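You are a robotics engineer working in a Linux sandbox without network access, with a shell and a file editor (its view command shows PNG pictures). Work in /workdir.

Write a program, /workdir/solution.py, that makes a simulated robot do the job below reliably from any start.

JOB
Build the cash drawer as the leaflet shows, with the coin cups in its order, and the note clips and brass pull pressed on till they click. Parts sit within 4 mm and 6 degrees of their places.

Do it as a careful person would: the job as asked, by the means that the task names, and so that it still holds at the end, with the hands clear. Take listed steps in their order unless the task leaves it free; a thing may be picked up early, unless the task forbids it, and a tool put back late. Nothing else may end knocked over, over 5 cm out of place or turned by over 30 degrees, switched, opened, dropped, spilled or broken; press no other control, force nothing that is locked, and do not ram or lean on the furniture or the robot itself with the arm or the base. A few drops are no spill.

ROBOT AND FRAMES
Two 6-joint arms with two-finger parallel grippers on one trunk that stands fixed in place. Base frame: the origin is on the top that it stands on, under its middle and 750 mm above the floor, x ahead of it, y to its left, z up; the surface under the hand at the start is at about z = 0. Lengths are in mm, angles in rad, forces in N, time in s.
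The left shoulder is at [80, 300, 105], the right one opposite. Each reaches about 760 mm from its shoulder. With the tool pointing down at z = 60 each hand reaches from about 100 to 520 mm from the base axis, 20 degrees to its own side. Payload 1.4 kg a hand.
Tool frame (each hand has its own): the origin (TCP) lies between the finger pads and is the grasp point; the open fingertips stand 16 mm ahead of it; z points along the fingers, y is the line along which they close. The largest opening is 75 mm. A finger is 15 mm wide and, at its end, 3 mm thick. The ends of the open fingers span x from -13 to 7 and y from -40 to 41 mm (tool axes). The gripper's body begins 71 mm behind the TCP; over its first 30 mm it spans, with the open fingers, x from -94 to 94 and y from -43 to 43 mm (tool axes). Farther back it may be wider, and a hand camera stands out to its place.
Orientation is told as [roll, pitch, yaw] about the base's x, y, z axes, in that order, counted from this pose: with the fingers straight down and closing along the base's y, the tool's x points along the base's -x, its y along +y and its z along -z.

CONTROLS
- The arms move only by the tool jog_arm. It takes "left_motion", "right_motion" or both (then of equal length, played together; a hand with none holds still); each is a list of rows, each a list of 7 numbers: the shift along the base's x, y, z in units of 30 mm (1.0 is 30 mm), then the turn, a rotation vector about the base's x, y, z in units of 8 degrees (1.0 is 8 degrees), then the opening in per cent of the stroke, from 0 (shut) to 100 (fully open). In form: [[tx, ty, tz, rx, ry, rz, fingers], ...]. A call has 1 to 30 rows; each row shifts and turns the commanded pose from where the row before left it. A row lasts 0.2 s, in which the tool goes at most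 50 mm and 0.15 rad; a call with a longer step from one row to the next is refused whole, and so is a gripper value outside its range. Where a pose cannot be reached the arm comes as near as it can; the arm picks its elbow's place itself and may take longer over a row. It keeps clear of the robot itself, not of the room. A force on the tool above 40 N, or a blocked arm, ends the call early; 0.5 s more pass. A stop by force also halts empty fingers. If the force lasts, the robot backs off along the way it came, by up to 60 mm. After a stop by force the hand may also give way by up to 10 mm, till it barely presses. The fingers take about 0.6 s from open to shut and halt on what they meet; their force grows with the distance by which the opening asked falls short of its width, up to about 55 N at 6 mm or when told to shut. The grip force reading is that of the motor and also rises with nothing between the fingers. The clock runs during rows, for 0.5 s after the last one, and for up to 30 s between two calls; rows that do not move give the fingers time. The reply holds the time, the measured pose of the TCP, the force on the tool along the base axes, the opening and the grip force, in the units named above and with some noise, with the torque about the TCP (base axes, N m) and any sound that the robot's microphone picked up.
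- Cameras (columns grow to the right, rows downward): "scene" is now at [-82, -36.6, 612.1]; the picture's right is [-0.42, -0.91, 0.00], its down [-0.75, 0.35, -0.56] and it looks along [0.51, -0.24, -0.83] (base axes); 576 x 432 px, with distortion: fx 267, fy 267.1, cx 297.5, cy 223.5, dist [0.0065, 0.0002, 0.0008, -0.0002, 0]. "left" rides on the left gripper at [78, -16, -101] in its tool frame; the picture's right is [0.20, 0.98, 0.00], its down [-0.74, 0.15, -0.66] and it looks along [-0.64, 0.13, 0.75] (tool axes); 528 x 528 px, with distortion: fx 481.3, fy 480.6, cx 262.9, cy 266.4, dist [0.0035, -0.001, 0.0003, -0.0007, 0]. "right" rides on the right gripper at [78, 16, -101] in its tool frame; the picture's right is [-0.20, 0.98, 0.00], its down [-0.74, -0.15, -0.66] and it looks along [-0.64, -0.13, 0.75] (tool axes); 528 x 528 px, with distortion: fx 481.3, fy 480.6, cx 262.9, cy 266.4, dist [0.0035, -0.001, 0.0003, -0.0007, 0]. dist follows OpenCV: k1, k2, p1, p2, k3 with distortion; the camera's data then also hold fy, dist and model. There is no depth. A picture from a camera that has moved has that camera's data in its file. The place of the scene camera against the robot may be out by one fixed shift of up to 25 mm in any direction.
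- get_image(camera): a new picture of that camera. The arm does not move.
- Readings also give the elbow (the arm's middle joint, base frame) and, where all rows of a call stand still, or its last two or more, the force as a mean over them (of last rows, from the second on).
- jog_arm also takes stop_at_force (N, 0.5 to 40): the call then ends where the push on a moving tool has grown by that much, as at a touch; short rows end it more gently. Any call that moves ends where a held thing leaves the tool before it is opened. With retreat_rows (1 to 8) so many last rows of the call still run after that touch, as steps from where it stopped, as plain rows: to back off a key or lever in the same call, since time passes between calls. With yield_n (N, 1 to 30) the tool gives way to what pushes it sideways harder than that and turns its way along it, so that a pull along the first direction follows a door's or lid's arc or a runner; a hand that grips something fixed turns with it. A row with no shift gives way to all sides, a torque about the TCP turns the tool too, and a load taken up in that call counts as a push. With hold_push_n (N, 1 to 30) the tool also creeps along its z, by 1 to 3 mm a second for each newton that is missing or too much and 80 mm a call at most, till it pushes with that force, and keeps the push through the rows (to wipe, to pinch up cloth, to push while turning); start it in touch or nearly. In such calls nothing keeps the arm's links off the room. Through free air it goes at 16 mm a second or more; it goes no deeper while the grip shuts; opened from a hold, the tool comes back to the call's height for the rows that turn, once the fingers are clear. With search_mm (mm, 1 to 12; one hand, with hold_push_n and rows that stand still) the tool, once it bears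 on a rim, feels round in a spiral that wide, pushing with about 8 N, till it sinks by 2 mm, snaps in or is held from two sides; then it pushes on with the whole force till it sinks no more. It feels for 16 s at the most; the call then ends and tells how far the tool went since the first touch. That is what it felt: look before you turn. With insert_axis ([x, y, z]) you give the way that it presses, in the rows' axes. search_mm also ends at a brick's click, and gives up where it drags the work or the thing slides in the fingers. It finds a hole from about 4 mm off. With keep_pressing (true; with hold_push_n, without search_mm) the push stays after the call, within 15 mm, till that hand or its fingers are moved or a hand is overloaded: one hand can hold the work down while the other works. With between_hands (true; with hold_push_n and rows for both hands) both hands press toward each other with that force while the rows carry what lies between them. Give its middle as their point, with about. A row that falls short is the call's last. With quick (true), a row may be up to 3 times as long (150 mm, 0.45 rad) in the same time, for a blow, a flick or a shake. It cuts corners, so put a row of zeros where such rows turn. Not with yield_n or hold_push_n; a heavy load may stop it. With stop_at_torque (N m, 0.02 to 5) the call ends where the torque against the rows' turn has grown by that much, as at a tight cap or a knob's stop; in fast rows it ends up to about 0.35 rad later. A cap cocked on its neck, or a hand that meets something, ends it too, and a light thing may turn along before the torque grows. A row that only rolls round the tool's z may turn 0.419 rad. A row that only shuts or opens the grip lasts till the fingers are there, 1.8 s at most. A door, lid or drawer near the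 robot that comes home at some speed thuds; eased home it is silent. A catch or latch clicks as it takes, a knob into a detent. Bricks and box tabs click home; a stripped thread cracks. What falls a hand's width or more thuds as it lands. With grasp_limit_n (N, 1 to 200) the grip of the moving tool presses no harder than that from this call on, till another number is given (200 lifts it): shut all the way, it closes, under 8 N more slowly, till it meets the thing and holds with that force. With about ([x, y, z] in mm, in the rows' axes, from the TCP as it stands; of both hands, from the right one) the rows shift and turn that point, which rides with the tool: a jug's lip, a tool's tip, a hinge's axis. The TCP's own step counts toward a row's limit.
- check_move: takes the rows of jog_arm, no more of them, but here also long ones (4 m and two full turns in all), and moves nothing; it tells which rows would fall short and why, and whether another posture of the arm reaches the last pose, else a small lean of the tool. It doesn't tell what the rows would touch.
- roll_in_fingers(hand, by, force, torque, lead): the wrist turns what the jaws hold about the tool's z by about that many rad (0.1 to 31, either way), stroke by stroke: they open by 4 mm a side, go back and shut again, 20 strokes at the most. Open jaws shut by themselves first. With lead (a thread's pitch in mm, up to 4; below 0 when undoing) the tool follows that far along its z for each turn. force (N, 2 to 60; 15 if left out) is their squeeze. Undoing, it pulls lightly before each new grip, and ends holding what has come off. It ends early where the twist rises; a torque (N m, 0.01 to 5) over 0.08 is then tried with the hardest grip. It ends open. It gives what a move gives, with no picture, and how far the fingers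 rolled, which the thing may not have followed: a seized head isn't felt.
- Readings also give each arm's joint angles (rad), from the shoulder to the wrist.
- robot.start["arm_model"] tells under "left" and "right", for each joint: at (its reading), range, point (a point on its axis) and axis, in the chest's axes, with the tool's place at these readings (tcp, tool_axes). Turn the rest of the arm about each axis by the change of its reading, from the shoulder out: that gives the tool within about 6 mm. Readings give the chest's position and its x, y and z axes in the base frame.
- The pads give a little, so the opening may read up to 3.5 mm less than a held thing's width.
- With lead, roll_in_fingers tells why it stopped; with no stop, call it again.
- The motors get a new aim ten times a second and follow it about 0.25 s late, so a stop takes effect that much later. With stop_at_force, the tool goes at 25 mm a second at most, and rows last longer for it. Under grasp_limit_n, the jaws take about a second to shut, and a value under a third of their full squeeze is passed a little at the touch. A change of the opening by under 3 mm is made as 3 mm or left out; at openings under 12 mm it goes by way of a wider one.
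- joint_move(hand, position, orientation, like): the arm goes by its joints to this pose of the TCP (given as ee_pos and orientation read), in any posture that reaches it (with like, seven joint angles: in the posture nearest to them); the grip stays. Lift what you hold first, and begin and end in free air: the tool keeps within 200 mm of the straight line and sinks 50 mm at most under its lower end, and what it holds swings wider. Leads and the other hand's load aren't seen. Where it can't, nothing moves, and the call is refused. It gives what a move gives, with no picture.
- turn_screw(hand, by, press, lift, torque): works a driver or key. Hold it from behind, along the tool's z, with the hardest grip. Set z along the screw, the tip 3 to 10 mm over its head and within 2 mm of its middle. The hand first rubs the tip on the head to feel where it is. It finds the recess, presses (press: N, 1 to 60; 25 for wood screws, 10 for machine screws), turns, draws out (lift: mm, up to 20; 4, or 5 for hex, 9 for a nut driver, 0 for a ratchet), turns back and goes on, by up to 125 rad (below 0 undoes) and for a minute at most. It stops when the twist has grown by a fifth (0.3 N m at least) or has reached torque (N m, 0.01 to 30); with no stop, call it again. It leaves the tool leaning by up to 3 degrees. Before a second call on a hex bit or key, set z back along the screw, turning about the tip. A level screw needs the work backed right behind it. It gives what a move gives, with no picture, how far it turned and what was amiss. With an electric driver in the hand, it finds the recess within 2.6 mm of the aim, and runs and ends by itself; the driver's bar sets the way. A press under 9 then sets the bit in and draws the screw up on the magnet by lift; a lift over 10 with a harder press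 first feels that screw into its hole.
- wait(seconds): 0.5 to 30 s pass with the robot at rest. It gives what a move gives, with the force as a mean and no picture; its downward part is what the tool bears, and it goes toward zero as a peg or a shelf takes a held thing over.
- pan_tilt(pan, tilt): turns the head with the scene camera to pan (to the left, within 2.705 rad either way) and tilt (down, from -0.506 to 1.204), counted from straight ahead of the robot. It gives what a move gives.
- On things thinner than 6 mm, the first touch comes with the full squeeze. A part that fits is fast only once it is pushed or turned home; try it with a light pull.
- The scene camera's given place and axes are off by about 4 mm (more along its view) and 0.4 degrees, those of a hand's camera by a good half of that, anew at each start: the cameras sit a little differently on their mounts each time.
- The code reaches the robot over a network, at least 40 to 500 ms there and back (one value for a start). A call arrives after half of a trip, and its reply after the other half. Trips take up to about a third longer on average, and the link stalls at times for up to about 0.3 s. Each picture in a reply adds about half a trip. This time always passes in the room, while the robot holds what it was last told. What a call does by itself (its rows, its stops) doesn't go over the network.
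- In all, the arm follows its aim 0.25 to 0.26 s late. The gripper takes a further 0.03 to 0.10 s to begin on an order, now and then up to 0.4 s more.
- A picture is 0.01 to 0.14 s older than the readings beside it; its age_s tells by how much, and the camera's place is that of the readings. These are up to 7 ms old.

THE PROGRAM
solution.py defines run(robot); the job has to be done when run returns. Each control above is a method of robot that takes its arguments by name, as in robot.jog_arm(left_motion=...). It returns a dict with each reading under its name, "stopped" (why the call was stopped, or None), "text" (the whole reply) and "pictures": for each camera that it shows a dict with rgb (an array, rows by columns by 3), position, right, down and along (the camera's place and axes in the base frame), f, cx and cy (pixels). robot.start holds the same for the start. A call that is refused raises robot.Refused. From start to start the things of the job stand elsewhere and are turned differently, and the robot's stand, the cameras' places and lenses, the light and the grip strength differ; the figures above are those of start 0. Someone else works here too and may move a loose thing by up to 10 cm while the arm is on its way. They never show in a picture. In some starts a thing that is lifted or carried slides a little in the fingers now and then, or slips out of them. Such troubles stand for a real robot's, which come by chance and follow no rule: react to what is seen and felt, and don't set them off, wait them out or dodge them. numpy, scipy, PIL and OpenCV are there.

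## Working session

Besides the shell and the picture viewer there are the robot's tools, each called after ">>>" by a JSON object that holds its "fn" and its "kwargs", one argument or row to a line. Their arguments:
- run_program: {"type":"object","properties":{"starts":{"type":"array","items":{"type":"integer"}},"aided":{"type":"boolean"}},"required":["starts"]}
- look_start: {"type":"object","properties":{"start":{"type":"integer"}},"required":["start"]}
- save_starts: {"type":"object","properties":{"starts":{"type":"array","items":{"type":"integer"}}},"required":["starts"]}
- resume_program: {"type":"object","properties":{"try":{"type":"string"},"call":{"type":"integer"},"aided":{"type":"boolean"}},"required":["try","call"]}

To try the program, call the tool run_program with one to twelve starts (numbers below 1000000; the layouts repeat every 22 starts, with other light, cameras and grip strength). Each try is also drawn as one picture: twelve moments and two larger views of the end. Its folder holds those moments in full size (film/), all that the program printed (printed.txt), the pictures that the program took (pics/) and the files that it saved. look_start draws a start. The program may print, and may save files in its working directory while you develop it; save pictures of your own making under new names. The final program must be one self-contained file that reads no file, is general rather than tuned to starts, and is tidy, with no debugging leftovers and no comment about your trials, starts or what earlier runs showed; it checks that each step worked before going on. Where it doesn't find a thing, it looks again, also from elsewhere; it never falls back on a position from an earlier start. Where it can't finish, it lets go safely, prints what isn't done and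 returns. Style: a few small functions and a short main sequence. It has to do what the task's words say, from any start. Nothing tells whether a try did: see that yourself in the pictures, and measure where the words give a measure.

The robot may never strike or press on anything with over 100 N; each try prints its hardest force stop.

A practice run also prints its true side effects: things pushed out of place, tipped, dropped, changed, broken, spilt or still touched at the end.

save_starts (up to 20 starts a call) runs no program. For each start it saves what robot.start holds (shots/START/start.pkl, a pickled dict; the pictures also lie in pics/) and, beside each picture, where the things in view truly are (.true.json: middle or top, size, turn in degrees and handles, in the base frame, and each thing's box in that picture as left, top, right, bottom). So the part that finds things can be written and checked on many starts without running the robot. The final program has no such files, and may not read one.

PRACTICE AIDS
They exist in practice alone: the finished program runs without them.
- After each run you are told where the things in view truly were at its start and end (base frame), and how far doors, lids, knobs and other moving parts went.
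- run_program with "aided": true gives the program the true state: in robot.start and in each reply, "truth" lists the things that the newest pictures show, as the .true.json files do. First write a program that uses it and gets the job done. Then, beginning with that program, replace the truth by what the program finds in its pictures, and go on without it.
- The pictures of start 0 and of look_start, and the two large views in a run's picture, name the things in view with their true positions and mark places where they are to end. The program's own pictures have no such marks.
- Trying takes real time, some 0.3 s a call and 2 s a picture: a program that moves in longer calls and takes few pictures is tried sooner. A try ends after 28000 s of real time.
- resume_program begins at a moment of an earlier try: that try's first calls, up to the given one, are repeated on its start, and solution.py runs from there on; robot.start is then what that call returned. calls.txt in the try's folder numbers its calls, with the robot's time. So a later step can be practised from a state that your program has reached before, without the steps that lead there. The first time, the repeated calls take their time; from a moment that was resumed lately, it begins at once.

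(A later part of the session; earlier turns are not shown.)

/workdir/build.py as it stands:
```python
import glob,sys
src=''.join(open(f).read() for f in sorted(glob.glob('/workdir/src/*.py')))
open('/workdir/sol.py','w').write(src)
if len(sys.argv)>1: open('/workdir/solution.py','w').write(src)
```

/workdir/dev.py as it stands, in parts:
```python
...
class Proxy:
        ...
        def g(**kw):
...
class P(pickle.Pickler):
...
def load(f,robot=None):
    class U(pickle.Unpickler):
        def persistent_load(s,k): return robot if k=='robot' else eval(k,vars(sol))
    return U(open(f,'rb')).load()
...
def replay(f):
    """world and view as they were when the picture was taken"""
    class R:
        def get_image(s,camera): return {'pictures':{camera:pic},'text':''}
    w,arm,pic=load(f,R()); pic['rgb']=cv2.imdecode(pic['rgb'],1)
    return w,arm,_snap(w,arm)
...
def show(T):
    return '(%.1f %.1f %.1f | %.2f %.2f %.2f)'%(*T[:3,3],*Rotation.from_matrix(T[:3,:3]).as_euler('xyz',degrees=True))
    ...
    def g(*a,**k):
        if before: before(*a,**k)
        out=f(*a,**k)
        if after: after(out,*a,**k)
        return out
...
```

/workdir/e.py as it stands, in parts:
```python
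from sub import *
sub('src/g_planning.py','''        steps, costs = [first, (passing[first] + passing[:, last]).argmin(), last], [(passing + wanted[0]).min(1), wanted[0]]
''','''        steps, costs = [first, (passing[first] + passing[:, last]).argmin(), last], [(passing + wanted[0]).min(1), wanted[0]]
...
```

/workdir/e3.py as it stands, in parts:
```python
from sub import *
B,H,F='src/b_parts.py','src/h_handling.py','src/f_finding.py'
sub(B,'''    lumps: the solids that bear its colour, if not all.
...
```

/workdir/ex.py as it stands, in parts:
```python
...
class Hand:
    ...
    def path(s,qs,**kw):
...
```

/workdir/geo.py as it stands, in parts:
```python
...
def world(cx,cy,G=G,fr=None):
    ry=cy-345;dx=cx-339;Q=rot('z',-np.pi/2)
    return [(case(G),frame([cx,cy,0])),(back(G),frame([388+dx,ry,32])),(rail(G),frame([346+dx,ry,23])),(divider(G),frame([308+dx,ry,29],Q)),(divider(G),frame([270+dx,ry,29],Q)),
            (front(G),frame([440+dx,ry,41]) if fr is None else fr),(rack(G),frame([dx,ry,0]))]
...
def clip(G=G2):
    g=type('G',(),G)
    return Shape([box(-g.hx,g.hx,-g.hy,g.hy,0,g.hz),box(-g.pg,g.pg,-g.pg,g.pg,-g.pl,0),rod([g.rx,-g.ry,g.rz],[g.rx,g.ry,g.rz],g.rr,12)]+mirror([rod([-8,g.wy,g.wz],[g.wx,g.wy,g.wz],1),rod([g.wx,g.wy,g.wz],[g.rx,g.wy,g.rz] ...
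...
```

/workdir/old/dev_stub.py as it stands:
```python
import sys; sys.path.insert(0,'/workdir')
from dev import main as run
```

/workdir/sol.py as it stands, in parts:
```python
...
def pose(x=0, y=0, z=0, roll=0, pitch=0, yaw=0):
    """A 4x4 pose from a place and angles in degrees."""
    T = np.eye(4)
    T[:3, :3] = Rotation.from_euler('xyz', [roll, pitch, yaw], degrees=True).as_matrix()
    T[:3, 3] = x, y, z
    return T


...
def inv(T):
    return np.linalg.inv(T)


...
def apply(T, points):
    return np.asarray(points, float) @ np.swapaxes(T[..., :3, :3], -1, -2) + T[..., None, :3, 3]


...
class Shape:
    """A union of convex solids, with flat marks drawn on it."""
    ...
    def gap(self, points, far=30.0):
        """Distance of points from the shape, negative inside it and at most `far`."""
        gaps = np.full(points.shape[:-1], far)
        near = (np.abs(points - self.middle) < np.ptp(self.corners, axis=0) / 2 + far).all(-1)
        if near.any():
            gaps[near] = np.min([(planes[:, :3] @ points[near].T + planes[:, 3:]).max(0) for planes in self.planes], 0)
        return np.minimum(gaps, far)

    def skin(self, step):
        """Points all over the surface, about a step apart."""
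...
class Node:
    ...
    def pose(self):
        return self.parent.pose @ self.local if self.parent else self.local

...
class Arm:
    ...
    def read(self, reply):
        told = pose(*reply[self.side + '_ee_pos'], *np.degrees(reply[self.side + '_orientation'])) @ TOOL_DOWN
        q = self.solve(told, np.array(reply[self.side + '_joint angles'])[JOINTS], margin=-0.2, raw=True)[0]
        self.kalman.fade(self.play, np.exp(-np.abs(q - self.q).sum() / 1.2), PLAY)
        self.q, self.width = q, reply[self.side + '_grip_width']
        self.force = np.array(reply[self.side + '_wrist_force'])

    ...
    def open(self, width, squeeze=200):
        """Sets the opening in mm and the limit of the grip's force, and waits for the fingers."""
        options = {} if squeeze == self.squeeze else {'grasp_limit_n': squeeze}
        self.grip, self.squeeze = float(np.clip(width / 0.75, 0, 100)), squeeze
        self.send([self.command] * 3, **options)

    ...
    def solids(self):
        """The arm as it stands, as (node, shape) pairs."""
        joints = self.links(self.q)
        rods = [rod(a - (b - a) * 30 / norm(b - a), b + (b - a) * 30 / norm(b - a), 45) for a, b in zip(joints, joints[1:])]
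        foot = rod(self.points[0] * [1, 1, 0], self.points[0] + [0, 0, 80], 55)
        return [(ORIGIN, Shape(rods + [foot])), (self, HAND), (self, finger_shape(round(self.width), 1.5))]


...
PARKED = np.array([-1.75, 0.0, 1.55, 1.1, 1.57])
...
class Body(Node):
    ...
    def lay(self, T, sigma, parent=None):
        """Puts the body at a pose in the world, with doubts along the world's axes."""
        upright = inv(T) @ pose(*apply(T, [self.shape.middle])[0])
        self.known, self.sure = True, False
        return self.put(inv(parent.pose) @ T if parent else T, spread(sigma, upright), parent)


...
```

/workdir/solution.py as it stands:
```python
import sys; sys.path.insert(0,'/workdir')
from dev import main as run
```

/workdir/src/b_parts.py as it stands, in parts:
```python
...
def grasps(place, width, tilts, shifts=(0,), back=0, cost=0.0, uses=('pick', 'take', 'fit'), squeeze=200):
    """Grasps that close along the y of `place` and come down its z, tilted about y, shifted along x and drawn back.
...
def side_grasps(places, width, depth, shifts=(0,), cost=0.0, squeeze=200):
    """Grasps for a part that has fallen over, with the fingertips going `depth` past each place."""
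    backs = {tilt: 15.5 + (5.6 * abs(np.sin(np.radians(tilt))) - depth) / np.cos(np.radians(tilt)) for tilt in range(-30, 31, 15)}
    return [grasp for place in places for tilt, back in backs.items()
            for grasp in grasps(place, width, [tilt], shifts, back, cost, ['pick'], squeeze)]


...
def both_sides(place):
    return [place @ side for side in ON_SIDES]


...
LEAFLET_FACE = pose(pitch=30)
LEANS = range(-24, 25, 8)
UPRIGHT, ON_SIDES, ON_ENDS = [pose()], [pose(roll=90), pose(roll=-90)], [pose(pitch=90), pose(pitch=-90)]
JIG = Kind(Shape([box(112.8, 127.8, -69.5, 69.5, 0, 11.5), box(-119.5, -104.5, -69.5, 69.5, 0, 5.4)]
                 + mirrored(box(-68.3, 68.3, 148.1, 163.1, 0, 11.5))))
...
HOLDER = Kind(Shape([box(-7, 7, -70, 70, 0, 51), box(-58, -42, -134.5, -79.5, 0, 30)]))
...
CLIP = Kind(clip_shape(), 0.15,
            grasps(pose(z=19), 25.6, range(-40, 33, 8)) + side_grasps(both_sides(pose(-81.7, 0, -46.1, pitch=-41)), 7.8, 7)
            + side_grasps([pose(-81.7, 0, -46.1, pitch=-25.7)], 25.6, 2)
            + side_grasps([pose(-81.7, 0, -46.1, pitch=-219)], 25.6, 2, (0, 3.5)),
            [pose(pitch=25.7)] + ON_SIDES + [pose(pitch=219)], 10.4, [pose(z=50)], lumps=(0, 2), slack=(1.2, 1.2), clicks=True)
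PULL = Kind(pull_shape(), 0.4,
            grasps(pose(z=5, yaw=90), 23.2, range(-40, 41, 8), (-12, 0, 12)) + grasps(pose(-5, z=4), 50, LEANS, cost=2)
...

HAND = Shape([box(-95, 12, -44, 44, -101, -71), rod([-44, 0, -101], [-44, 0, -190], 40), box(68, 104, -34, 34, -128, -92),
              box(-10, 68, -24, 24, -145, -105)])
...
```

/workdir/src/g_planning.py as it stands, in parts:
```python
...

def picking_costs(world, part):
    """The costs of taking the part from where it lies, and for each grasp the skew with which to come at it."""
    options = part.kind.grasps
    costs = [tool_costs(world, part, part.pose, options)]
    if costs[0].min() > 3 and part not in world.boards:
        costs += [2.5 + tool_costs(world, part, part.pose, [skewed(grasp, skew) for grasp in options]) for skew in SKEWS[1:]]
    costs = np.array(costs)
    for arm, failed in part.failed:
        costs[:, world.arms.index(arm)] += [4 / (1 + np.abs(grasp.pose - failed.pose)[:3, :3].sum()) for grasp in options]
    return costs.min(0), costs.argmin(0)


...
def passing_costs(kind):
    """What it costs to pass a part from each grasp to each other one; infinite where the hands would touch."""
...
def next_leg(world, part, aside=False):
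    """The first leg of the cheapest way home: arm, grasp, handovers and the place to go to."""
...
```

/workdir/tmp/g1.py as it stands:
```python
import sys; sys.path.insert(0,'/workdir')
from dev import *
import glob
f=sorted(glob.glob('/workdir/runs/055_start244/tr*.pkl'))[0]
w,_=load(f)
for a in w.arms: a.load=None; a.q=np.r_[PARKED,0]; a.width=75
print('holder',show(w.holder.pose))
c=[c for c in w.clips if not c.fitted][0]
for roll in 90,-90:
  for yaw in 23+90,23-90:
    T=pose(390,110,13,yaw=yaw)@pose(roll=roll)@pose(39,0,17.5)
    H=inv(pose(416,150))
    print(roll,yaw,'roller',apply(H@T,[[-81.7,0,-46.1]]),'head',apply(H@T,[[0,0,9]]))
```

```bash
cd /workdir; python - <<'E'
def sub(f,a,b):
    s=open(f).read(); assert s.count(a)==1,(f,a,s.count(a)); open(f,'w').write(s.replace(a,b))
sub('src/b_parts.py',"""            + side_grasps([pose(-81.7, 0, -46.1, pitch=-219)], 25.6, 2, (0, 3.5)),
""","""            + side_grasps([pose(-81.7, 0, -46.1, pitch=-219)], 25.6, 2, (0, 3.5))
            + side_grasps(both_sides(pose(-50, 0, -18.2, pitch=-41)), WIRE, 10, (-18, 0, 18), cost=40),
""")
sub('src/b_parts.py',"LEANS = range(-24, 25, 8)\n","LEANS = range(-24, 25, 8)\nWIRE = 3  # the opening at which the fingers hold a clip's wires\n")
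sub('src/g_planning.py','''    for arm, failed in part.failed:
''','''    if part.kind is CLIP and is_caught(world, part):  # a grip on the wires would not give way
        costs[..., [grasp.width == WIRE for grasp in options]] = np.inf
    for arm, failed in part.failed:
''')
sub('src/g_planning.py','''def picking_costs(world, part):
''','''def is_caught(world, part):
    return HOLDER.shape.gap(apply(inv(world.holder.pose) @ part.pose, part.shape.skin(4))).min() < -3


def picking_costs(world, part):
''')
E
python build.py; cat >> tmp/g1.py <<'E'
print('caught at first',is_caught(w,c))
for hx,hy,yaw in (0,0,0),(0,30,0),(-3,-3,3):
    H=pose(416,150); c.lay(w.holder.pose@pose(hx,hy)@inv(H)@pose(390,110,13,yaw=-67+yaw)@pose(roll=90)@pose(39,0,17.5),[1,1,1,1,1,1]); c.failed=[]
    w.overview=None
    k=picking_costs(w,c)[0]; print('caught',is_caught(w,c),k.min(1),[CLIP.grasps[i].width for i in k.argmin(1)])
P=passing_costs(CLIP); print(len(CLIP.grasps),[(g.number,round(P[g.number].min(),1)) for g in CLIP.grasps if g.width==3])
E
python tmp/g1.py | tail -6; grep -l "clip" runs/055_start*/log.txt | while read f; do echo $f $(grep "^LEG note" $f | grep -c "w7 "); done
```

```text
-90 -67 roller [[-69.01 -11.87  13.  ]] head [[ 13.63 -65.55  13.  ]]
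caught at first False
caught True [inf inf] [25.6, 25.6]
caught False [23.27 25.16] [3, 3]
caught True [inf inf] [25.6, 25.6]
130 [(70, np.float64(6.0)), (71, np.float64(6.0)), (72, np.float64(6.0)), (73, np.float64(6.0)), (74, np.float64(6.8)), (75, np.float64(6.5)), (76, np.float64(6.0)), (77, np.float64(6.0)), (78, np.float64(6.0)), (79, np.float64(6.0)), (80, np.float64(8.4)), (81, np.float64(6.7)), (82, np.float64(7.6)), (83, np.float64(6.0)), (84, np.float64(8.6)), (85, np.float64(6.0)), (86, np.float64(inf)), (87, np.float64(6.0)), (88, np.float64(inf)), (89, np.float64(6.9)), (90, np.float64(inf)), (91, np.float64(6.8)), (92, np.float64(inf)), (93, np.float64(7.5)), (94, np.float64(inf)), (95, np.float64(8.7)), (96, np.float64(inf)), (97, np.float64(9.0)), (98, np.float64(inf)), (99, np.float64(9.6)), (100, np.float64(6.0)), (101, np.float64(6.0)), (102, np.float64(6.0)), (103, np.float64(6.0)), (104, np.float64(6.8)), (105, np.float64(6.5)), (106, np.float64(6.0)), (107, np.float64(6.0)), (108, np.float64(6.0)), (109, np.float64(6.0)), (110, np.float64(8.4)), (111, np.float64(6.7)), (112, np.float64(7.4)), (113, np.float64(6.0)), (114, np.float64(8.6)), (115, np.float64(6.0)), (116, np.float64(inf)), (117, np.float64(6.0)), (118, np.float64(inf)), (119, np.float64(6.9)), (120, np.float64(inf)), (121, np.float64(6.8)), (122, np.float64(inf)), (123, np.float64(7.5)), (124, np.float64(inf)), (125, np.float64(8.7)), (126, np.float64(inf)), (127, np.float64(9.0)), (128, np.float64(inf)), (129, np.float64(9.6))]
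runs/055_start21/log.txt 0
runs/055_start243/log.txt 1
runs/055_start244/log.txt 3
runs/055_start248/log.txt 1
runs/055_start250/log.txt 1
runs/055_start251/log.txt 0
runs/055_start253/log.txt 1
runs/055_start256/log.txt 2
runs/055_start257/log.txt 0
runs/055_start261/log.txt 0
runs/055_start262/log.txt 0
```

```bash
cd /workdir; python - <<'E'
def sub(f,a,b):
    s=open(f).read(); assert s.count(a)==1,(f,a,s.count(a)); open(f,'w').write(s.replace(a,b))
sub('src/g_planning.py','''def is_caught(world, part):
    return HOLDER.shape.gap(apply(inv(world.holder.pose) @ part.pose, part.shape.skin(4))).min() < -3
''','''def is_caught(world, clip):
    """Whether a clip's wires seem to run into the holder."""
    return HOLDER.shape.gap(apply(inv(world.holder.pose) @ clip.pose, CLIP_WIRES.skin(4))).min() < -3
''')
sub('src/b_parts.py',"HAND = Shape(","CLIP_WIRES = Shape(CLIP.shape.solids[3:])\nHAND = Shape(")
E
python build.py; cat > tmp/g1.py <<'E'
import sys; sys.path.insert(0,'/workdir')
from dev import *
import glob
for f in 'ck0124','ck0698','tr0739','tr0759':
    w,_=load('/workdir/runs/055_start244/%s.pkl'%f)
    print(f,[(is_caught(w,c),c.fitted,show(inv(w.holder.pose)@c.pose)) for c in w.clips])
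for a in w.arms: a.load=None; a.q=np.r_[PARKED,0]; a.width=75
c=[c for c in w.clips if not c.fitted][0]
for hx,hy,yaw in (0,0,0),(0,30,0),(-3,-3,3),(2,4,0):
    H=pose(416,150); c.lay(w.holder.pose@pose(hx,hy)@inv(H)@pose(390,110,13,yaw=-67+yaw)@pose(roll=90)@pose(39,0,17.5),[1,1,1,1,1,1]); c.failed=[]
    k=picking_costs(w,c)[0]; print('caught',is_caught(w,c),k.min(1),[CLIP.grasps[i].width for i in k.argmin(1)])
w.overview=replay('/workdir/runs/055_start244/'+[os.path.basename(f) for f in sorted(glob.glob('/workdir/runs/055_start244/v07*.pkl')) if load(f)[1] is None][-1])[2]
l=next_leg(w,c)
E
python tmp/g1.py | tail -12
```

```text
ck0124 [(np.False_, False, '(0.3 0.4 50.5 | 0.22 -0.54 0.15)'), (np.False_, False, '(0.3 50.6 50.4 | -0.44 -0.57 -0.48)'), (np.True_, False, '(-25.9 -129.7 12.8 | -90.09 0.11 -40.43)')]
ck0698 [(np.False_, True, '(-34.0 -314.9 60.0 | 0.00 0.00 -0.09)'), (np.False_, False, '(0.5 50.7 50.4 | -0.45 -0.29 -0.47)'), (np.False_, False, '(-256.1 -48.2 -3.3 | -98.99 12.79 -178.91)')]
tr0739 [(np.False_, True, '(-33.9 -315.4 60.0 | 0.00 -0.00 -0.06)'), (np.False_, True, '(-33.9 -223.1 60.0 | -0.00 0.00 -0.06)'), (np.False_, False, '(-256.0 -48.2 -3.3 | -98.97 12.77 -178.90)')]
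tr0759 [(np.False_, True, '(-33.9 -315.4 60.0 | 0.00 -0.00 -0.06)'), (np.False_, True, '(-33.8 -223.1 60.0 | -0.00 0.00 -0.05)'), (np.False_, False, '(-263.7 -43.9 4.4 | -96.75 8.12 179.75)')]
caught False [22.59 25.77] [3, 3]
caught False [22.59 23.5 ] [3, 3]
caught False [6.37 6.13] [7.8, 7.8]
caught False [22.71 26.45] [3, 3]
LEG note clip  left grasp 123 w3 c40.6 tilt 15 skew 0 -> PASS home tilt 80 9s
```

```bash
cd /workdir; cat > hook.py <<'E'
_pc=sol.picking_costs
def pc(world,part):
    c,s=_pc(world,part)
    if part.kind is CLIP and not getattr(part,'wired',False):
        c=c-np.array([g.width==WIRE for g in CLIP.grasps])*19.5+np.array([g.width==7.8 for g in CLIP.grasps])*15
    return c,s
sol.picking_costs=pc
_grab=sol.grab
def grab(world,arm,part,grasp,*a):
    if part.kind is CLIP: part.wired=True
    return _grab(world,arm,part,grasp,*a)
sol.grab=grab
E
cp old/dev_stub.py solution.py; rm -f from.txt stop; cp -r src old/src_063
```

```text
(no output)
```

>>> {"fn": "run_program", "kwargs": {
  "starts": [451,452,453,454,455,456,457,458,459,460,461]
}}

```text
start 451: the program ran to its end; ended at 1684 s after 815 calls; force stops 0; side effects: none; picture: runs/063_start451/film.png
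truly, at the start (base frame, mm): notched cross rail middle [346.0, -560.0, 23.0], turned -90.0 degrees; drawer divider middle [270.0, -560.0, 29.0], turned -90.0 degrees; drawer divider middle [308.0, -560.0, 29.0], turned -90.0 degrees; grooved back board middle [388.0, -560.0, 32.0], turned -90.0 degrees; oak drawer front middle [440.0, -560.0, 41.0], turned -90.0 degrees; coin cup middle [332.0, 127.0, 27.0], turned -116.0 degrees; coin cup middle [231.0, -8.0, 27.0], turned -26.0 degrees; coin cup middle [165.0, -136.0, 27.0], turned 60.0 degrees; coin cup middle [32.0, -95.0, 27.0], turned 46.0 degrees; coin cup middle [126.0, 3.0, 27.0], turned -119.0 degrees; coin cup middle [325.0, 7.0, 27.0], turned -107.0 degrees; note clip middle [442.0, 164.0, 33.0], turned -11.0 degrees; note clip middle [205.0, 108.0, 13.0], turned 151.0 degrees; note clip middle [426.0, 50.0, 34.0], turned -90.0 degrees; brass edge pull middle [409.0, -7.0, 23.0], turned -90.0 degrees; yellow plug middle [331.0, 280.0, 7.0], turned -90.0 degrees
truly, at the end (base frame, mm): notched cross rail middle [296.0, -216.0, 25.0], turned -90.0 degrees; drawer divider middle [332.0, -262.0, 31.0], turned 0.0 degrees; drawer divider middle [332.0, -170.0, 31.0], turned 0.0 degrees; grooved back board middle [431.0, -215.0, 34.0], turned -90.0 degrees; oak drawer front middle [225.0, -216.0, 42.0], turned -90.0 degrees; coin cup middle [264.0, -102.0, 35.0], turned -90.0 degrees; coin cup middle [264.0, -146.0, 35.0], turned -90.0 degrees; coin cup middle [263.0, -193.0, 35.0], turned -90.0 degrees; coin cup middle [264.0, -238.0, 35.0], turned -90.0 degrees; coin cup middle [265.0, -287.0, 35.0], turned -90.0 degrees; coin cup middle [264.0, -330.0, 35.0], turned -90.0 degrees; note clip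 middle [392.0, -307.0, 44.0], turned -90.0 degrees; note clip middle [392.0, -215.0, 44.0], turned -90.0 degrees; note clip middle [391.0, -123.0, 44.0], turned -90.0 degrees; brass edge pull middle [218.0, -216.0, 65.0], turned -90.0 degrees; blue lead middle [238.0, 405.0, 3.0]
The cash drawer is built.
END t=1683 calls=815 real=2618 cpu=341 mem=258

start 452: the program ran to its end; ended at 2607 s after 1407 calls; force stops 0; side effects: none; picture: runs/063_start452/film.png
truly, at the start (base frame, mm): notched cross rail middle [346.0, -610.0, 23.0], turned -90.0 degrees; drawer divider middle [270.0, -610.0, 29.0], turned -90.0 degrees; drawer divider middle [308.0, -610.0, 29.0], turned -90.0 degrees; grooved back board middle [388.0, -610.0, 32.0], turned -90.0 degrees; oak drawer front middle [440.0, -610.0, 41.0], turned -90.0 degrees; coin cup middle [244.0, 57.0, 27.0], turned -100.0 degrees; coin cup middle [156.0, -45.0, 27.0], turned 170.0 degrees; coin cup middle [257.0, -37.0, 27.0], turned 142.0 degrees; coin cup middle [172.0, -168.0, 27.0], turned 108.0 degrees; coin cup middle [68.0, 85.0, 27.0], turned -143.0 degrees; coin cup middle [141.0, 114.0, 27.0], turned -5.0 degrees; note clip middle [426.0, 100.0, 34.0], turned -90.0 degrees; note clip middle [426.0, 50.0, 34.0], turned -90.0 degrees; note clip middle [426.0, 0.0, 34.0], turned -90.0 degrees; brass edge pull middle [457.0, -68.0, 9.0], turned -148.0 degrees; cash drawer case middle [339.0, -265.0, 30.0], turned -90.0 degrees
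truly, at the end (base frame, mm): notched cross rail middle [297.0, -264.0, 25.0], turned -90.0 degrees; drawer divider middle [332.0, -311.0, 31.0], turned 0.0 degrees; drawer divider middle [333.0, -218.0, 31.0], turned -1.0 degrees; grooved back board middle [431.0, -265.0, 34.0], turned -90.0 degrees; oak drawer front middle [225.0, -264.0, 42.0], turned -90.0 degrees; coin cup middle [265.0, -151.0, 35.0], turned -90.0 degrees; coin cup middle [266.0, -194.0, 35.0], turned -91.0 degrees; coin cup middle [265.0, -241.0, 35.0], turned -91.0 degrees; coin cup middle [265.0, -285.0, 35.0], turned -90.0 degrees; coin cup middle [264.0, -337.0, 35.0], turned -90.0 degrees; coin cup middle [264.0, -379.0, 35.0], turned -90.0 degrees; note clip middle [392.0, -265.0, 44.0], turned -90.0 degrees; note clip middle [393.0, -173.0, 44.0], turned -90.0 degrees; note clip middle [392.0, -357.0, 44.0], turned -91.0 degrees; brass edge pull middle [218.0, -264.0, 65.0], turned -90.0 degrees; blue lead middle [238.0, 355.0, 3.0]
The cash drawer is built.
END t=2607 calls=1407 real=3878 cpu=475 mem=257

start 453: the program ran to its end; ended at 1980 s after 909 calls; force stops 0; side effects: none; picture: runs/063_start453/film.png
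truly, at the start (base frame, mm): notched cross rail middle [346.0, -610.0, 23.0], turned -90.0 degrees; drawer divider middle [270.0, -610.0, 29.0], turned -90.0 degrees; drawer divider middle [308.0, -610.0, 29.0], turned -90.0 degrees; grooved back board middle [388.0, -610.0, 32.0], turned -90.0 degrees; oak drawer front middle [440.0, -610.0, 41.0], turned -90.0 degrees; coin cup middle [320.0, 99.0, 27.0], turned 84.0 degrees; coin cup middle [160.0, 162.0, 27.0], turned 9.0 degrees; coin cup middle [319.0, -51.0, 27.0], turned -88.0 degrees; coin cup middle [87.0, -80.0, 27.0], turned 108.0 degrees; coin cup middle [190.0, -29.0, 27.0], turned -43.0 degrees; coin cup middle [159.0, -256.0, 27.0], turned -93.0 degrees; note clip middle [426.0, 100.0, 34.0], turned -90.0 degrees; note clip middle [426.0, 50.0, 34.0], turned -90.0 degrees; note clip middle [426.0, 0.0, 34.0], turned -90.0 degrees; brass edge pull middle [384.0, -77.0, 15.0], turned -87.0 degrees; cash drawer case middle [339.0, -265.0, 30.0], turned -90.0 degrees
truly, at the end (base frame, mm): notched cross rail middle [296.0, -264.0, 25.0], turned -90.0 degrees; drawer divider middle [332.0, -311.0, 31.0], turned 0.0 degrees; drawer divider middle [333.0, -219.0, 31.0], turned 0.0 degrees; grooved back board middle [431.0, -265.0, 34.0], turned -90.0 degrees; oak drawer front middle [225.0, -264.0, 42.0], turned -90.0 degrees; coin cup middle [264.0, -150.0, 35.0], turned -90.0 degrees; coin cup middle [265.0, -194.0, 35.0], turned -90.0 degrees; coin cup middle [265.0, -242.0, 35.0], turned -90.0 degrees; coin cup middle [264.0, -286.0, 35.0], turned -91.0 degrees; coin cup middle [265.0, -334.0, 35.0], turned -90.0 degrees; coin cup middle [264.0, -379.0, 35.0], turned -90.0 degrees; note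 clip middle [392.0, -265.0, 44.0], turned -90.0 degrees; note clip middle [392.0, -173.0, 44.0], turned -90.0 degrees; note clip middle [391.0, -357.0, 44.0], turned -90.0 degrees; brass edge pull middle [218.0, -264.0, 65.0], turned -90.0 degrees; blue lead middle [238.0, 355.0, 3.0]
The cash drawer is built.
END t=1980 calls=909 real=3014 cpu=453 mem=501

start 454: the program ran to its end; ended at 1846 s after 861 calls; force stops 0; side effects: none; picture: runs/063_start454/film.png
truly, at the start (base frame, mm): notched cross rail middle [346.0, -560.0, 23.0], turned -90.0 degrees; drawer divider middle [270.0, -560.0, 29.0], turned -90.0 degrees; drawer divider middle [308.0, -560.0, 29.0], turned -90.0 degrees; grooved back board middle [388.0, -560.0, 32.0], turned -90.0 degrees; oak drawer front middle [440.0, -560.0, 41.0], turned -90.0 degrees; coin cup middle [96.0, 94.0, 27.0], turned 99.0 degrees; coin cup middle [107.0, -14.0, 27.0], turned -43.0 degrees; coin cup middle [321.0, -9.0, 27.0], turned -89.0 degrees; coin cup middle [293.0, 146.0, 27.0], turned 99.0 degrees; coin cup middle [123.0, -176.0, 27.0], turned 33.0 degrees; coin cup middle [197.0, 16.0, 27.0], turned -78.0 degrees; note clip middle [426.0, 150.0, 34.0], turned -90.0 degrees; note clip middle [421.0, 30.0, 13.0], turned 23.0 degrees; note clip middle [303.0, 62.0, 13.0], turned 107.0 degrees; brass edge pull middle [363.0, 223.0, 14.0], turned 53.0 degrees; yellow plug middle [331.0, 280.0, 7.0], turned -90.0 degrees
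truly, at the end (base frame, mm): notched cross rail middle [296.0, -215.0, 25.0], turned -90.0 degrees; drawer divider middle [332.0, -261.0, 31.0], turned 0.0 degrees; drawer divider middle [332.0, -169.0, 31.0], turned 0.0 degrees; grooved back board middle [431.0, -215.0, 34.0], turned -90.0 degrees; oak drawer front middle [225.0, -215.0, 42.0], turned -90.0 degrees; coin cup middle [263.0, -101.0, 35.0], turned -90.0 degrees; coin cup middle [265.0, -144.0, 35.0], turned -91.0 degrees; coin cup middle [263.0, -193.0, 35.0], turned -90.0 degrees; coin cup middle [263.0, -237.0, 35.0], turned -90.0 degrees; coin cup middle [265.0, -285.0, 35.0], turned -90.0 degrees; coin cup middle [265.0, -329.0, 35.0], turned -90.0 degrees; note clip middle [392.0, -123.0, 44.0], turned -90.0 degrees; note clip middle [392.0, -215.0, 44.0], turned -90.0 degrees; note clip middle [392.0, -307.0, 44.0], turned -90.0 degrees; brass edge pull middle [218.0, -215.0, 65.0], turned -90.0 degrees; blue lead middle [238.0, 405.0, 3.0]
The cash drawer is built.
END t=1846 calls=861 real=2786 cpu=399 mem=260

start 455: the program ran to its end; ended at 1760 s after 773 calls; force stops 0; side effects: none; picture: runs/063_start455/film.png
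truly, at the start (base frame, mm): notched cross rail middle [346.0, -510.0, 23.0], turned -90.0 degrees; drawer divider middle [270.0, -510.0, 29.0], turned -90.0 degrees; drawer divider middle [308.0, -510.0, 29.0], turned -90.0 degrees; grooved back board middle [388.0, -510.0, 32.0], turned -90.0 degrees; oak drawer front middle [440.0, -510.0, 41.0], turned -90.0 degrees; coin cup middle [264.0, 196.0, 27.0], turned 6.0 degrees; coin cup middle [231.0, 87.0, 27.0], turned 50.0 degrees; coin cup middle [148.0, -251.0, 27.0], turned -73.0 degrees; coin cup middle [143.0, 49.0, 27.0], turned 108.0 degrees; coin cup middle [324.0, 113.0, 27.0], turned -66.0 degrees; coin cup middle [135.0, -87.0, 27.0], turned 2.0 degrees; note clip middle [426.0, 200.0, 34.0], turned -90.0 degrees; note clip middle [426.0, 150.0, 34.0], turned -90.0 degrees; note clip middle [426.0, 100.0, 34.0], turned -90.0 degrees; brass edge pull middle [409.0, 43.0, 23.0], turned -90.0 degrees; yellow plug middle [331.0, 330.0, 7.0], turned -90.0 degrees
truly, at the end (base frame, mm): notched cross rail middle [296.0, -164.0, 25.0], turned -90.0 degrees; drawer divider middle [332.0, -210.0, 31.0], turned -1.0 degrees; drawer divider middle [332.0, -119.0, 31.0], turned 0.0 degrees; grooved back board middle [431.0, -165.0, 34.0], turned -90.0 degrees; oak drawer front middle [225.0, -165.0, 42.0], turned -90.0 degrees; coin cup middle [264.0, -51.0, 35.0], turned -90.0 degrees; coin cup middle [265.0, -93.0, 35.0], turned -90.0 degrees; coin cup middle [265.0, -144.0, 35.0], turned -90.0 degrees; coin cup middle [263.0, -186.0, 35.0], turned -90.0 degrees; coin cup middle [264.0, -234.0, 35.0], turned -90.0 degrees; coin cup middle [265.0, -278.0, 35.0], turned -89.0 degrees; note clip middle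 [392.0, -73.0, 44.0], turned -90.0 degrees; note clip middle [392.0, -257.0, 44.0], turned -90.0 degrees; note clip middle [392.0, -166.0, 44.0], turned -89.0 degrees; brass edge pull middle [218.0, -165.0, 65.0], turned -90.0 degrees; blue lead middle [238.0, 455.0, 3.0]
The cash drawer is built.
END t=1760 calls=773 real=2689 cpu=331 mem=257

start 456: the program ran to its end; ended at 1878 s after 778 calls; force stops 0; side effects: none; picture: runs/063_start456/film.png
truly, at the start (base frame, mm): notched cross rail middle [346.0, -460.0, 23.0], turned -90.0 degrees; drawer divider middle [270.0, -460.0, 29.0], turned -90.0 degrees; drawer divider middle [308.0, -460.0, 29.0], turned -90.0 degrees; grooved back board middle [388.0, -460.0, 32.0], turned -90.0 degrees; oak drawer front middle [440.0, -460.0, 41.0], turned -90.0 degrees; coin cup middle [38.0, 132.0, 27.0], turned -76.0 degrees; coin cup middle [221.0, 215.0, 27.0], turned 36.0 degrees; coin cup middle [242.0, 125.0, 27.0], turned -4.0 degrees; coin cup middle [151.0, -46.0, 27.0], turned -59.0 degrees; coin cup middle [311.0, 173.0, 27.0], turned -89.0 degrees; coin cup middle [125.0, 108.0, 27.0], turned 24.0 degrees; note clip middle [426.0, 250.0, 34.0], turned -90.0 degrees; note clip middle [426.0, 200.0, 34.0], turned -90.0 degrees; note clip middle [426.0, 150.0, 34.0], turned -90.0 degrees; brass edge pull middle [409.0, 93.0, 23.0], turned -90.0 degrees; yellow plug middle [331.0, 300.0, 7.0], turned -90.0 degrees
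truly, at the end (base frame, mm): notched cross rail middle [296.0, -116.0, 25.0], turned -90.0 degrees; drawer divider middle [332.0, -162.0, 31.0], turned 0.0 degrees; drawer divider middle [332.0, -69.0, 31.0], turned 0.0 degrees; grooved back board middle [431.0, -115.0, 34.0], turned -90.0 degrees; oak drawer front middle [225.0, -115.0, 42.0], turned -90.0 degrees; coin cup middle [263.0, -1.0, 35.0], turned -90.0 degrees; coin cup middle [264.0, -43.0, 35.0], turned -90.0 degrees; coin cup middle [263.0, -93.0, 35.0], turned -90.0 degrees; coin cup middle [265.0, -137.0, 35.0], turned -90.0 degrees; coin cup middle [265.0, -187.0, 35.0], turned -90.0 degrees; coin cup middle [264.0, -229.0, 35.0], turned -90.0 degrees; note clip middle [392.0, -24.0, 44.0], turned -90.0 degrees; note clip middle [392.0, -116.0, 44.0], turned -90.0 degrees; note clip middle [392.0, -207.0, 44.0], turned -90.0 degrees; brass edge pull middle [218.0, -115.0, 65.0], turned -90.0 degrees; blue lead middle [238.0, 505.0, 3.0]
The cash drawer is built.
END t=1878 calls=778 real=2764 cpu=341 mem=259

start 457: the program ran to its end; ended at 2343 s after 902 calls; force stops 0; side effects: none; picture: runs/063_start457/film.png
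truly, at the start (base frame, mm): notched cross rail middle [346.0, -510.0, 23.0], turned -90.0 degrees; drawer divider middle [270.0, -510.0, 29.0], turned -90.0 degrees; drawer divider middle [308.0, -510.0, 29.0], turned -90.0 degrees; grooved back board middle [388.0, -510.0, 32.0], turned -90.0 degrees; oak drawer front middle [440.0, -510.0, 41.0], turned -90.0 degrees; coin cup middle [115.0, -7.0, 27.0], turned 63.0 degrees; coin cup middle [120.0, -159.0, 27.0], turned 66.0 degrees; coin cup middle [275.0, 37.0, 27.0], turned 65.0 degrees; coin cup middle [42.0, 100.0, 27.0], turned 28.0 degrees; coin cup middle [123.0, 140.0, 27.0], turned -8.0 degrees; coin cup middle [205.0, 121.0, 27.0], turned -130.0 degrees; note clip middle [426.0, 200.0, 34.0], turned -90.0 degrees; note clip middle [426.0, 150.0, 34.0], turned -90.0 degrees; note clip middle [426.0, 100.0, 34.0], turned -90.0 degrees; brass edge pull middle [497.0, -139.0, 9.0], turned -3.0 degrees; yellow plug middle [331.0, 330.0, 7.0], turned -90.0 degrees
truly, at the end (base frame, mm): notched cross rail middle [296.0, -166.0, 25.0], turned -90.0 degrees; drawer divider middle [332.0, -212.0, 31.0], turned 0.0 degrees; drawer divider middle [332.0, -120.0, 31.0], turned 0.0 degrees; grooved back board middle [431.0, -166.0, 34.0], turned -90.0 degrees; oak drawer front middle [225.0, -165.0, 42.0], turned -90.0 degrees; coin cup middle [264.0, -53.0, 35.0], turned -90.0 degrees; coin cup middle [263.0, -95.0, 35.0], turned -90.0 degrees; coin cup middle [264.0, -145.0, 35.0], turned -90.0 degrees; coin cup middle [265.0, -189.0, 35.0], turned -90.0 degrees; coin cup middle [264.0, -237.0, 35.0], turned -90.0 degrees; coin cup middle [265.0, -280.0, 35.0], turned -90.0 degrees; note clip middle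 [392.0, -258.0, 44.0], turned -90.0 degrees; note clip middle [392.0, -74.0, 44.0], turned -90.0 degrees; note clip middle [392.0, -165.0, 44.0], turned -91.0 degrees; brass edge pull middle [218.0, -165.0, 65.0], turned -90.0 degrees; blue lead middle [238.0, 455.0, 3.0]
The cash drawer is built.
END t=2342 calls=902 real=3132 cpu=397 mem=268

start 458: the program ran to its end; ended at 2057 s after 826 calls; force stops 0; side effects: none; picture: runs/063_start458/film.png
truly, at the start (base frame, mm): notched cross rail middle [346.0, -560.0, 23.0], turned -90.0 degrees; drawer divider middle [270.0, -560.0, 29.0], turned -90.0 degrees; drawer divider middle [308.0, -560.0, 29.0], turned -90.0 degrees; grooved back board middle [388.0, -560.0, 32.0], turned -90.0 degrees; oak drawer front middle [440.0, -560.0, 41.0], turned -90.0 degrees; coin cup middle [312.0, 105.0, 27.0], turned -48.0 degrees; coin cup middle [157.0, 166.0, 27.0], turned -93.0 degrees; coin cup middle [336.0, -12.0, 27.0], turned -93.0 degrees; coin cup middle [159.0, -307.0, 27.0], turned -127.0 degrees; coin cup middle [256.0, 8.0, 27.0], turned 179.0 degrees; coin cup middle [94.0, 46.0, 27.0], turned -166.0 degrees; note clip middle [398.0, 50.0, 13.0], turned 94.0 degrees; note clip middle [438.0, 145.0, 35.0], turned -38.0 degrees; note clip middle [112.0, -131.0, 13.0], turned 172.0 degrees; brass edge pull middle [409.0, -7.0, 23.0], turned -90.0 degrees; yellow plug middle [331.0, 280.0, 7.0], turned -90.0 degrees
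truly, at the end (base frame, mm): notched cross rail middle [296.0, -216.0, 25.0], turned -90.0 degrees; drawer divider middle [332.0, -262.0, 31.0], turned 1.0 degrees; drawer divider middle [332.0, -170.0, 31.0], turned 0.0 degrees; grooved back board middle [431.0, -215.0, 34.0], turned -90.0 degrees; oak drawer front middle [225.0, -216.0, 42.0], turned -90.0 degrees; coin cup middle [265.0, -102.0, 35.0], turned -90.0 degrees; coin cup middle [264.0, -146.0, 35.0], turned -90.0 degrees; coin cup middle [263.0, -194.0, 35.0], turned -90.0 degrees; coin cup middle [265.0, -238.0, 35.0], turned -90.0 degrees; coin cup middle [263.0, -287.0, 35.0], turned -90.0 degrees; coin cup middle [264.0, -330.0, 35.0], turned -90.0 degrees; note clip middle [392.0, -214.0, 44.0], turned -91.0 degrees; note clip middle [392.0, -307.0, 44.0], turned -90.0 degrees; note clip middle [392.0, -123.0, 44.0], turned -90.0 degrees; brass edge pull middle [218.0, -216.0, 65.0], turned -90.0 degrees; blue lead middle [238.0, 405.0, 3.0]
The cash drawer is built.
END t=2056 calls=826 real=2893 cpu=379 mem=254

start 459: the program ran to its end; ended at 1589 s after 781 calls; force stops 0; side effects: none; picture: runs/063_start459/film.png
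truly, at the start (base frame, mm): notched cross rail middle [346.0, -560.0, 23.0], turned -90.0 degrees; drawer divider middle [270.0, -560.0, 29.0], turned -90.0 degrees; drawer divider middle [308.0, -560.0, 29.0], turned -90.0 degrees; grooved back board middle [388.0, -560.0, 32.0], turned -90.0 degrees; oak drawer front middle [440.0, -560.0, 41.0], turned -90.0 degrees; coin cup middle [270.0, 148.0, 27.0], turned -109.0 degrees; coin cup middle [93.0, -65.0, 27.0], turned 140.0 degrees; coin cup middle [267.0, -15.0, 27.0], turned 25.0 degrees; coin cup middle [155.0, -232.0, 27.0], turned 103.0 degrees; coin cup middle [267.0, 58.0, 27.0], turned -96.0 degrees; coin cup middle [138.0, 27.0, 27.0], turned 154.0 degrees; note clip middle [426.0, 150.0, 34.0], turned -90.0 degrees; note clip middle [426.0, 100.0, 34.0], turned -90.0 degrees; note clip middle [426.0, 50.0, 34.0], turned -90.0 degrees; brass edge pull middle [409.0, -7.0, 23.0], turned -90.0 degrees; yellow plug middle [331.0, 280.0, 7.0], turned -90.0 degrees
truly, at the end (base frame, mm): notched cross rail middle [296.0, -214.0, 25.0], turned -90.0 degrees; drawer divider middle [332.0, -261.0, 31.0], turned -1.0 degrees; drawer divider middle [332.0, -168.0, 31.0], turned -1.0 degrees; grooved back board middle [431.0, -216.0, 34.0], turned -90.0 degrees; oak drawer front middle [224.0, -215.0, 42.0], turned -90.0 degrees; coin cup middle [264.0, -101.0, 35.0], turned -90.0 degrees; coin cup middle [265.0, -143.0, 35.0], turned -91.0 degrees; coin cup middle [265.0, -191.0, 35.0], turned -91.0 degrees; coin cup middle [265.0, -233.0, 35.0], turned -90.0 degrees; coin cup middle [265.0, -287.0, 35.0], turned -91.0 degrees; coin cup middle [264.0, -329.0, 35.0], turned -90.0 degrees; note clip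 middle [391.0, -308.0, 44.0], turned -90.0 degrees; note clip middle [392.0, -123.0, 44.0], turned -90.0 degrees; note clip middle [391.0, -216.0, 44.0], turned -90.0 degrees; brass edge pull middle [218.0, -215.0, 65.0], turned -91.0 degrees; blue lead middle [238.0, 405.0, 3.0]
The cash drawer is built.
END t=1589 calls=781 real=2544 cpu=331 mem=255

start 460: the program ran to its end; ended at 1729 s after 827 calls; force stops 0; side effects: none; picture: runs/063_start460/film.png
truly, at the start (base frame, mm): notched cross rail middle [346.0, -360.0, 23.0], turned -90.0 degrees; drawer divider middle [270.0, -360.0, 29.0], turned -90.0 degrees; drawer divider middle [308.0, -360.0, 29.0], turned -90.0 degrees; grooved back board middle [388.0, -360.0, 32.0], turned -90.0 degrees; oak drawer front middle [440.0, -360.0, 41.0], turned -90.0 degrees; coin cup middle [159.0, 271.0, 27.0], turned -76.0 degrees; coin cup middle [316.0, 295.0, 27.0], turned 174.0 degrees; coin cup middle [279.0, 209.0, 27.0], turned -106.0 degrees; coin cup middle [241.0, 291.0, 27.0], turned 0.0 degrees; coin cup middle [124.0, 97.0, 27.0], turned 180.0 degrees; coin cup middle [131.0, 10.0, 27.0], turned 49.0 degrees; note clip middle [426.0, 350.0, 34.0], turned -90.0 degrees; note clip middle [426.0, 300.0, 34.0], turned -90.0 degrees; note clip middle [426.0, 250.0, 34.0], turned -90.0 degrees; brass edge pull middle [409.0, 193.0, 23.0], turned -90.0 degrees; yellow plug middle [331.0, 400.0, 7.0], turned -90.0 degrees
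truly, at the end (base frame, mm): notched cross rail middle [297.0, -16.0, 25.0], turned -90.0 degrees; drawer divider middle [333.0, -62.0, 31.0], turned 0.0 degrees; drawer divider middle [333.0, 30.0, 31.0], turned 0.0 degrees; grooved back board middle [432.0, -16.0, 34.0], turned -90.0 degrees; oak drawer front middle [225.0, -15.0, 42.0], turned -90.0 degrees; coin cup middle [265.0, 99.0, 35.0], turned -90.0 degrees; coin cup middle [265.0, 56.0, 35.0], turned -90.0 degrees; coin cup middle [264.0, 7.0, 35.0], turned -90.0 degrees; coin cup middle [265.0, -38.0, 35.0], turned -90.0 degrees; coin cup middle [266.0, -87.0, 35.0], turned -90.0 degrees; coin cup middle [264.0, -129.0, 35.0], turned -90.0 degrees; note clip middle [392.0, 76.0, 44.0], turned -90.0 degrees; note clip middle [393.0, -107.0, 44.0], turned -91.0 degrees; note clip middle [392.0, -15.0, 44.0], turned -90.0 degrees; brass edge pull middle [219.0, -15.0, 65.0], turned -90.0 degrees; blue lead middle [238.0, 605.0, 3.0]
The cash drawer is built.
END t=1729 calls=827 real=2723 cpu=359 mem=258

start 461: the program ran to its end; ended at 1623 s after 749 calls; force stops 0; side effects: none; picture: runs/063_start461/film.png
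truly, at the start (base frame, mm): notched cross rail middle [296.0, -210.0, 23.0], turned -90.0 degrees; drawer divider middle [220.0, -210.0, 29.0], turned -90.0 degrees; drawer divider middle [258.0, -210.0, 29.0], turned -90.0 degrees; grooved back board middle [338.0, -210.0, 32.0], turned -90.0 degrees; oak drawer front middle [390.0, -210.0, 41.0], turned -90.0 degrees; coin cup middle [231.0, 493.0, 27.0], turned -88.0 degrees; coin cup middle [62.0, 463.0, 27.0], turned 35.0 degrees; coin cup middle [271.0, 341.0, 27.0], turned -89.0 degrees; coin cup middle [169.0, 337.0, 27.0], turned 99.0 degrees; coin cup middle [232.0, 407.0, 27.0], turned -88.0 degrees; coin cup middle [50.0, 120.0, 27.0], turned 167.0 degrees; note clip middle [376.0, 500.0, 34.0], turned -90.0 degrees; note clip middle [376.0, 450.0, 34.0], turned -90.0 degrees; note clip middle [376.0, 400.0, 34.0], turned -90.0 degrees; brass edge pull middle [359.0, 343.0, 23.0], turned -90.0 degrees; yellow lead middle [204.0, 590.0, 3.0]
truly, at the end (base frame, mm): notched cross rail middle [247.0, 136.0, 25.0], turned -90.0 degrees; drawer divider middle [282.0, 89.0, 31.0], turned 0.0 degrees; drawer divider middle [283.0, 182.0, 31.0], turned -1.0 degrees; grooved back board middle [381.0, 135.0, 34.0], turned -90.0 degrees; oak drawer front middle [175.0, 135.0, 42.0], turned -90.0 degrees; coin cup middle [215.0, 249.0, 35.0], turned -90.0 degrees; coin cup middle [215.0, 206.0, 35.0], turned -90.0 degrees; coin cup middle [214.0, 159.0, 35.0], turned -91.0 degrees; coin cup middle [215.0, 115.0, 35.0], turned -90.0 degrees; coin cup middle [215.0, 64.0, 35.0], turned -90.0 degrees; coin cup middle [215.0, 21.0, 35.0], turned -90.0 degrees; note clip middle [342.0, 134.0, 44.0], turned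 -90.0 degrees; note clip middle [342.0, 226.0, 44.0], turned -89.0 degrees; note clip middle [342.0, 43.0, 44.0], turned -91.0 degrees; brass edge pull middle [168.0, 135.0, 65.0], turned -90.0 degrees; yellow lead middle [204.0, 590.0, 3.0]
The cash drawer is built.
END t=1623 calls=749 real=2622 cpu=337 mem=258
```

```bash
cd /workdir; for d in runs/063_*; do echo "== $d snaps $(grep -c 'heard: snap' $d/log.txt) reach $(grep -c 'out of reach' $d/log.txt) refused $(grep -c REFUSED $d/log.txt) pecks $(grep -c '  peck' $d/log.txt) $(grep LEAFLET $d/log.txt | cut -c1-70)"; grep -B1 "^RECOVER" $d/log.txt | grep -v "^--\|^RECOVER" | cut -c1-150; grep "^LEG note.* w3 " $d/log.txt; grep "heard: thud\|HAS MOVED\|Traceback" $d/log.txt | cut -c1-120; done
```

```text
== runs/063_start451 snaps 4 reach 4 refused 4 pecks 8 LEAFLET ['white', 'yellow', 'red', 'green', 'blue', 'black'] [368]
green cup: the hand does not get to it
LEG note clip  left grasp 85 w3 c40.0 tilt 0 skew 0 -> PASS home tilt 90 9s
== runs/063_start452 snaps 4 reach 0 refused 0 pecks 86 LEAFLET ['white', 'yellow', 'red', 'green', 'blue', 'black'] [906]
oak front: it does not go in
== runs/063_start453 snaps 4 reach 0 refused 0 pecks 13 LEAFLET ['white', 'yellow', 'red', 'green', 'blue', 'black'] [411]
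== runs/063_start454 snaps 4 reach 0 refused 0 pecks 1 LEAFLET ['white', 'yellow', 'red', 'green', 'blue', 'black'] [334]
note clip: the fingers shut to 0.0 mm
LEG note clip  left grasp 76 w3 c40.6 tilt 15 skew 0 -> PASS home tilt 100 8s
== runs/063_start455 snaps 4 reach 0 refused 0 pecks 0 LEAFLET ['white', 'yellow', 'red', 'green', 'blue', 'black'] [349]
== runs/063_start456 snaps 4 reach 0 refused 0 pecks 1 LEAFLET ['white', 'yellow', 'red', 'green', 'blue', 'black'] [313]
== runs/063_start457 snaps 4 reach 0 refused 0 pecks 4 LEAFLET ['white', 'yellow', 'red', 'green', 'blue', 'black'] [321]
brass pull: the fingers shut to 0.0 mm
== runs/063_start458 snaps 4 reach 2 refused 1 pecks 0 LEAFLET ['white', 'yellow', 'red', 'green', 'blue', 'black'] [347]
note clip: the left arm was held back
LEG note clip  left grasp 85 w3 c40.0 tilt 0 skew 0 -> PASS home tilt 90 5s
LEG note clip  left grasp 87 w3 c40.6 tilt 0 skew 0 -> PASS home tilt 90 3s
== runs/063_start459 snaps 4 reach 0 refused 0 pecks 7 LEAFLET ['white', 'yellow', 'red', 'green', 'blue', 'black'] [326]
== runs/063_start460 snaps 4 reach 0 refused 0 pecks 3 LEAFLET ['white', 'yellow', 'red', 'green', 'blue', 'black'] [323]
== runs/063_start461 snaps 4 reach 0 refused 0 pecks 1 LEAFLET ['white', 'yellow', 'red', 'green', 'blue', 'black'] [350]
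```

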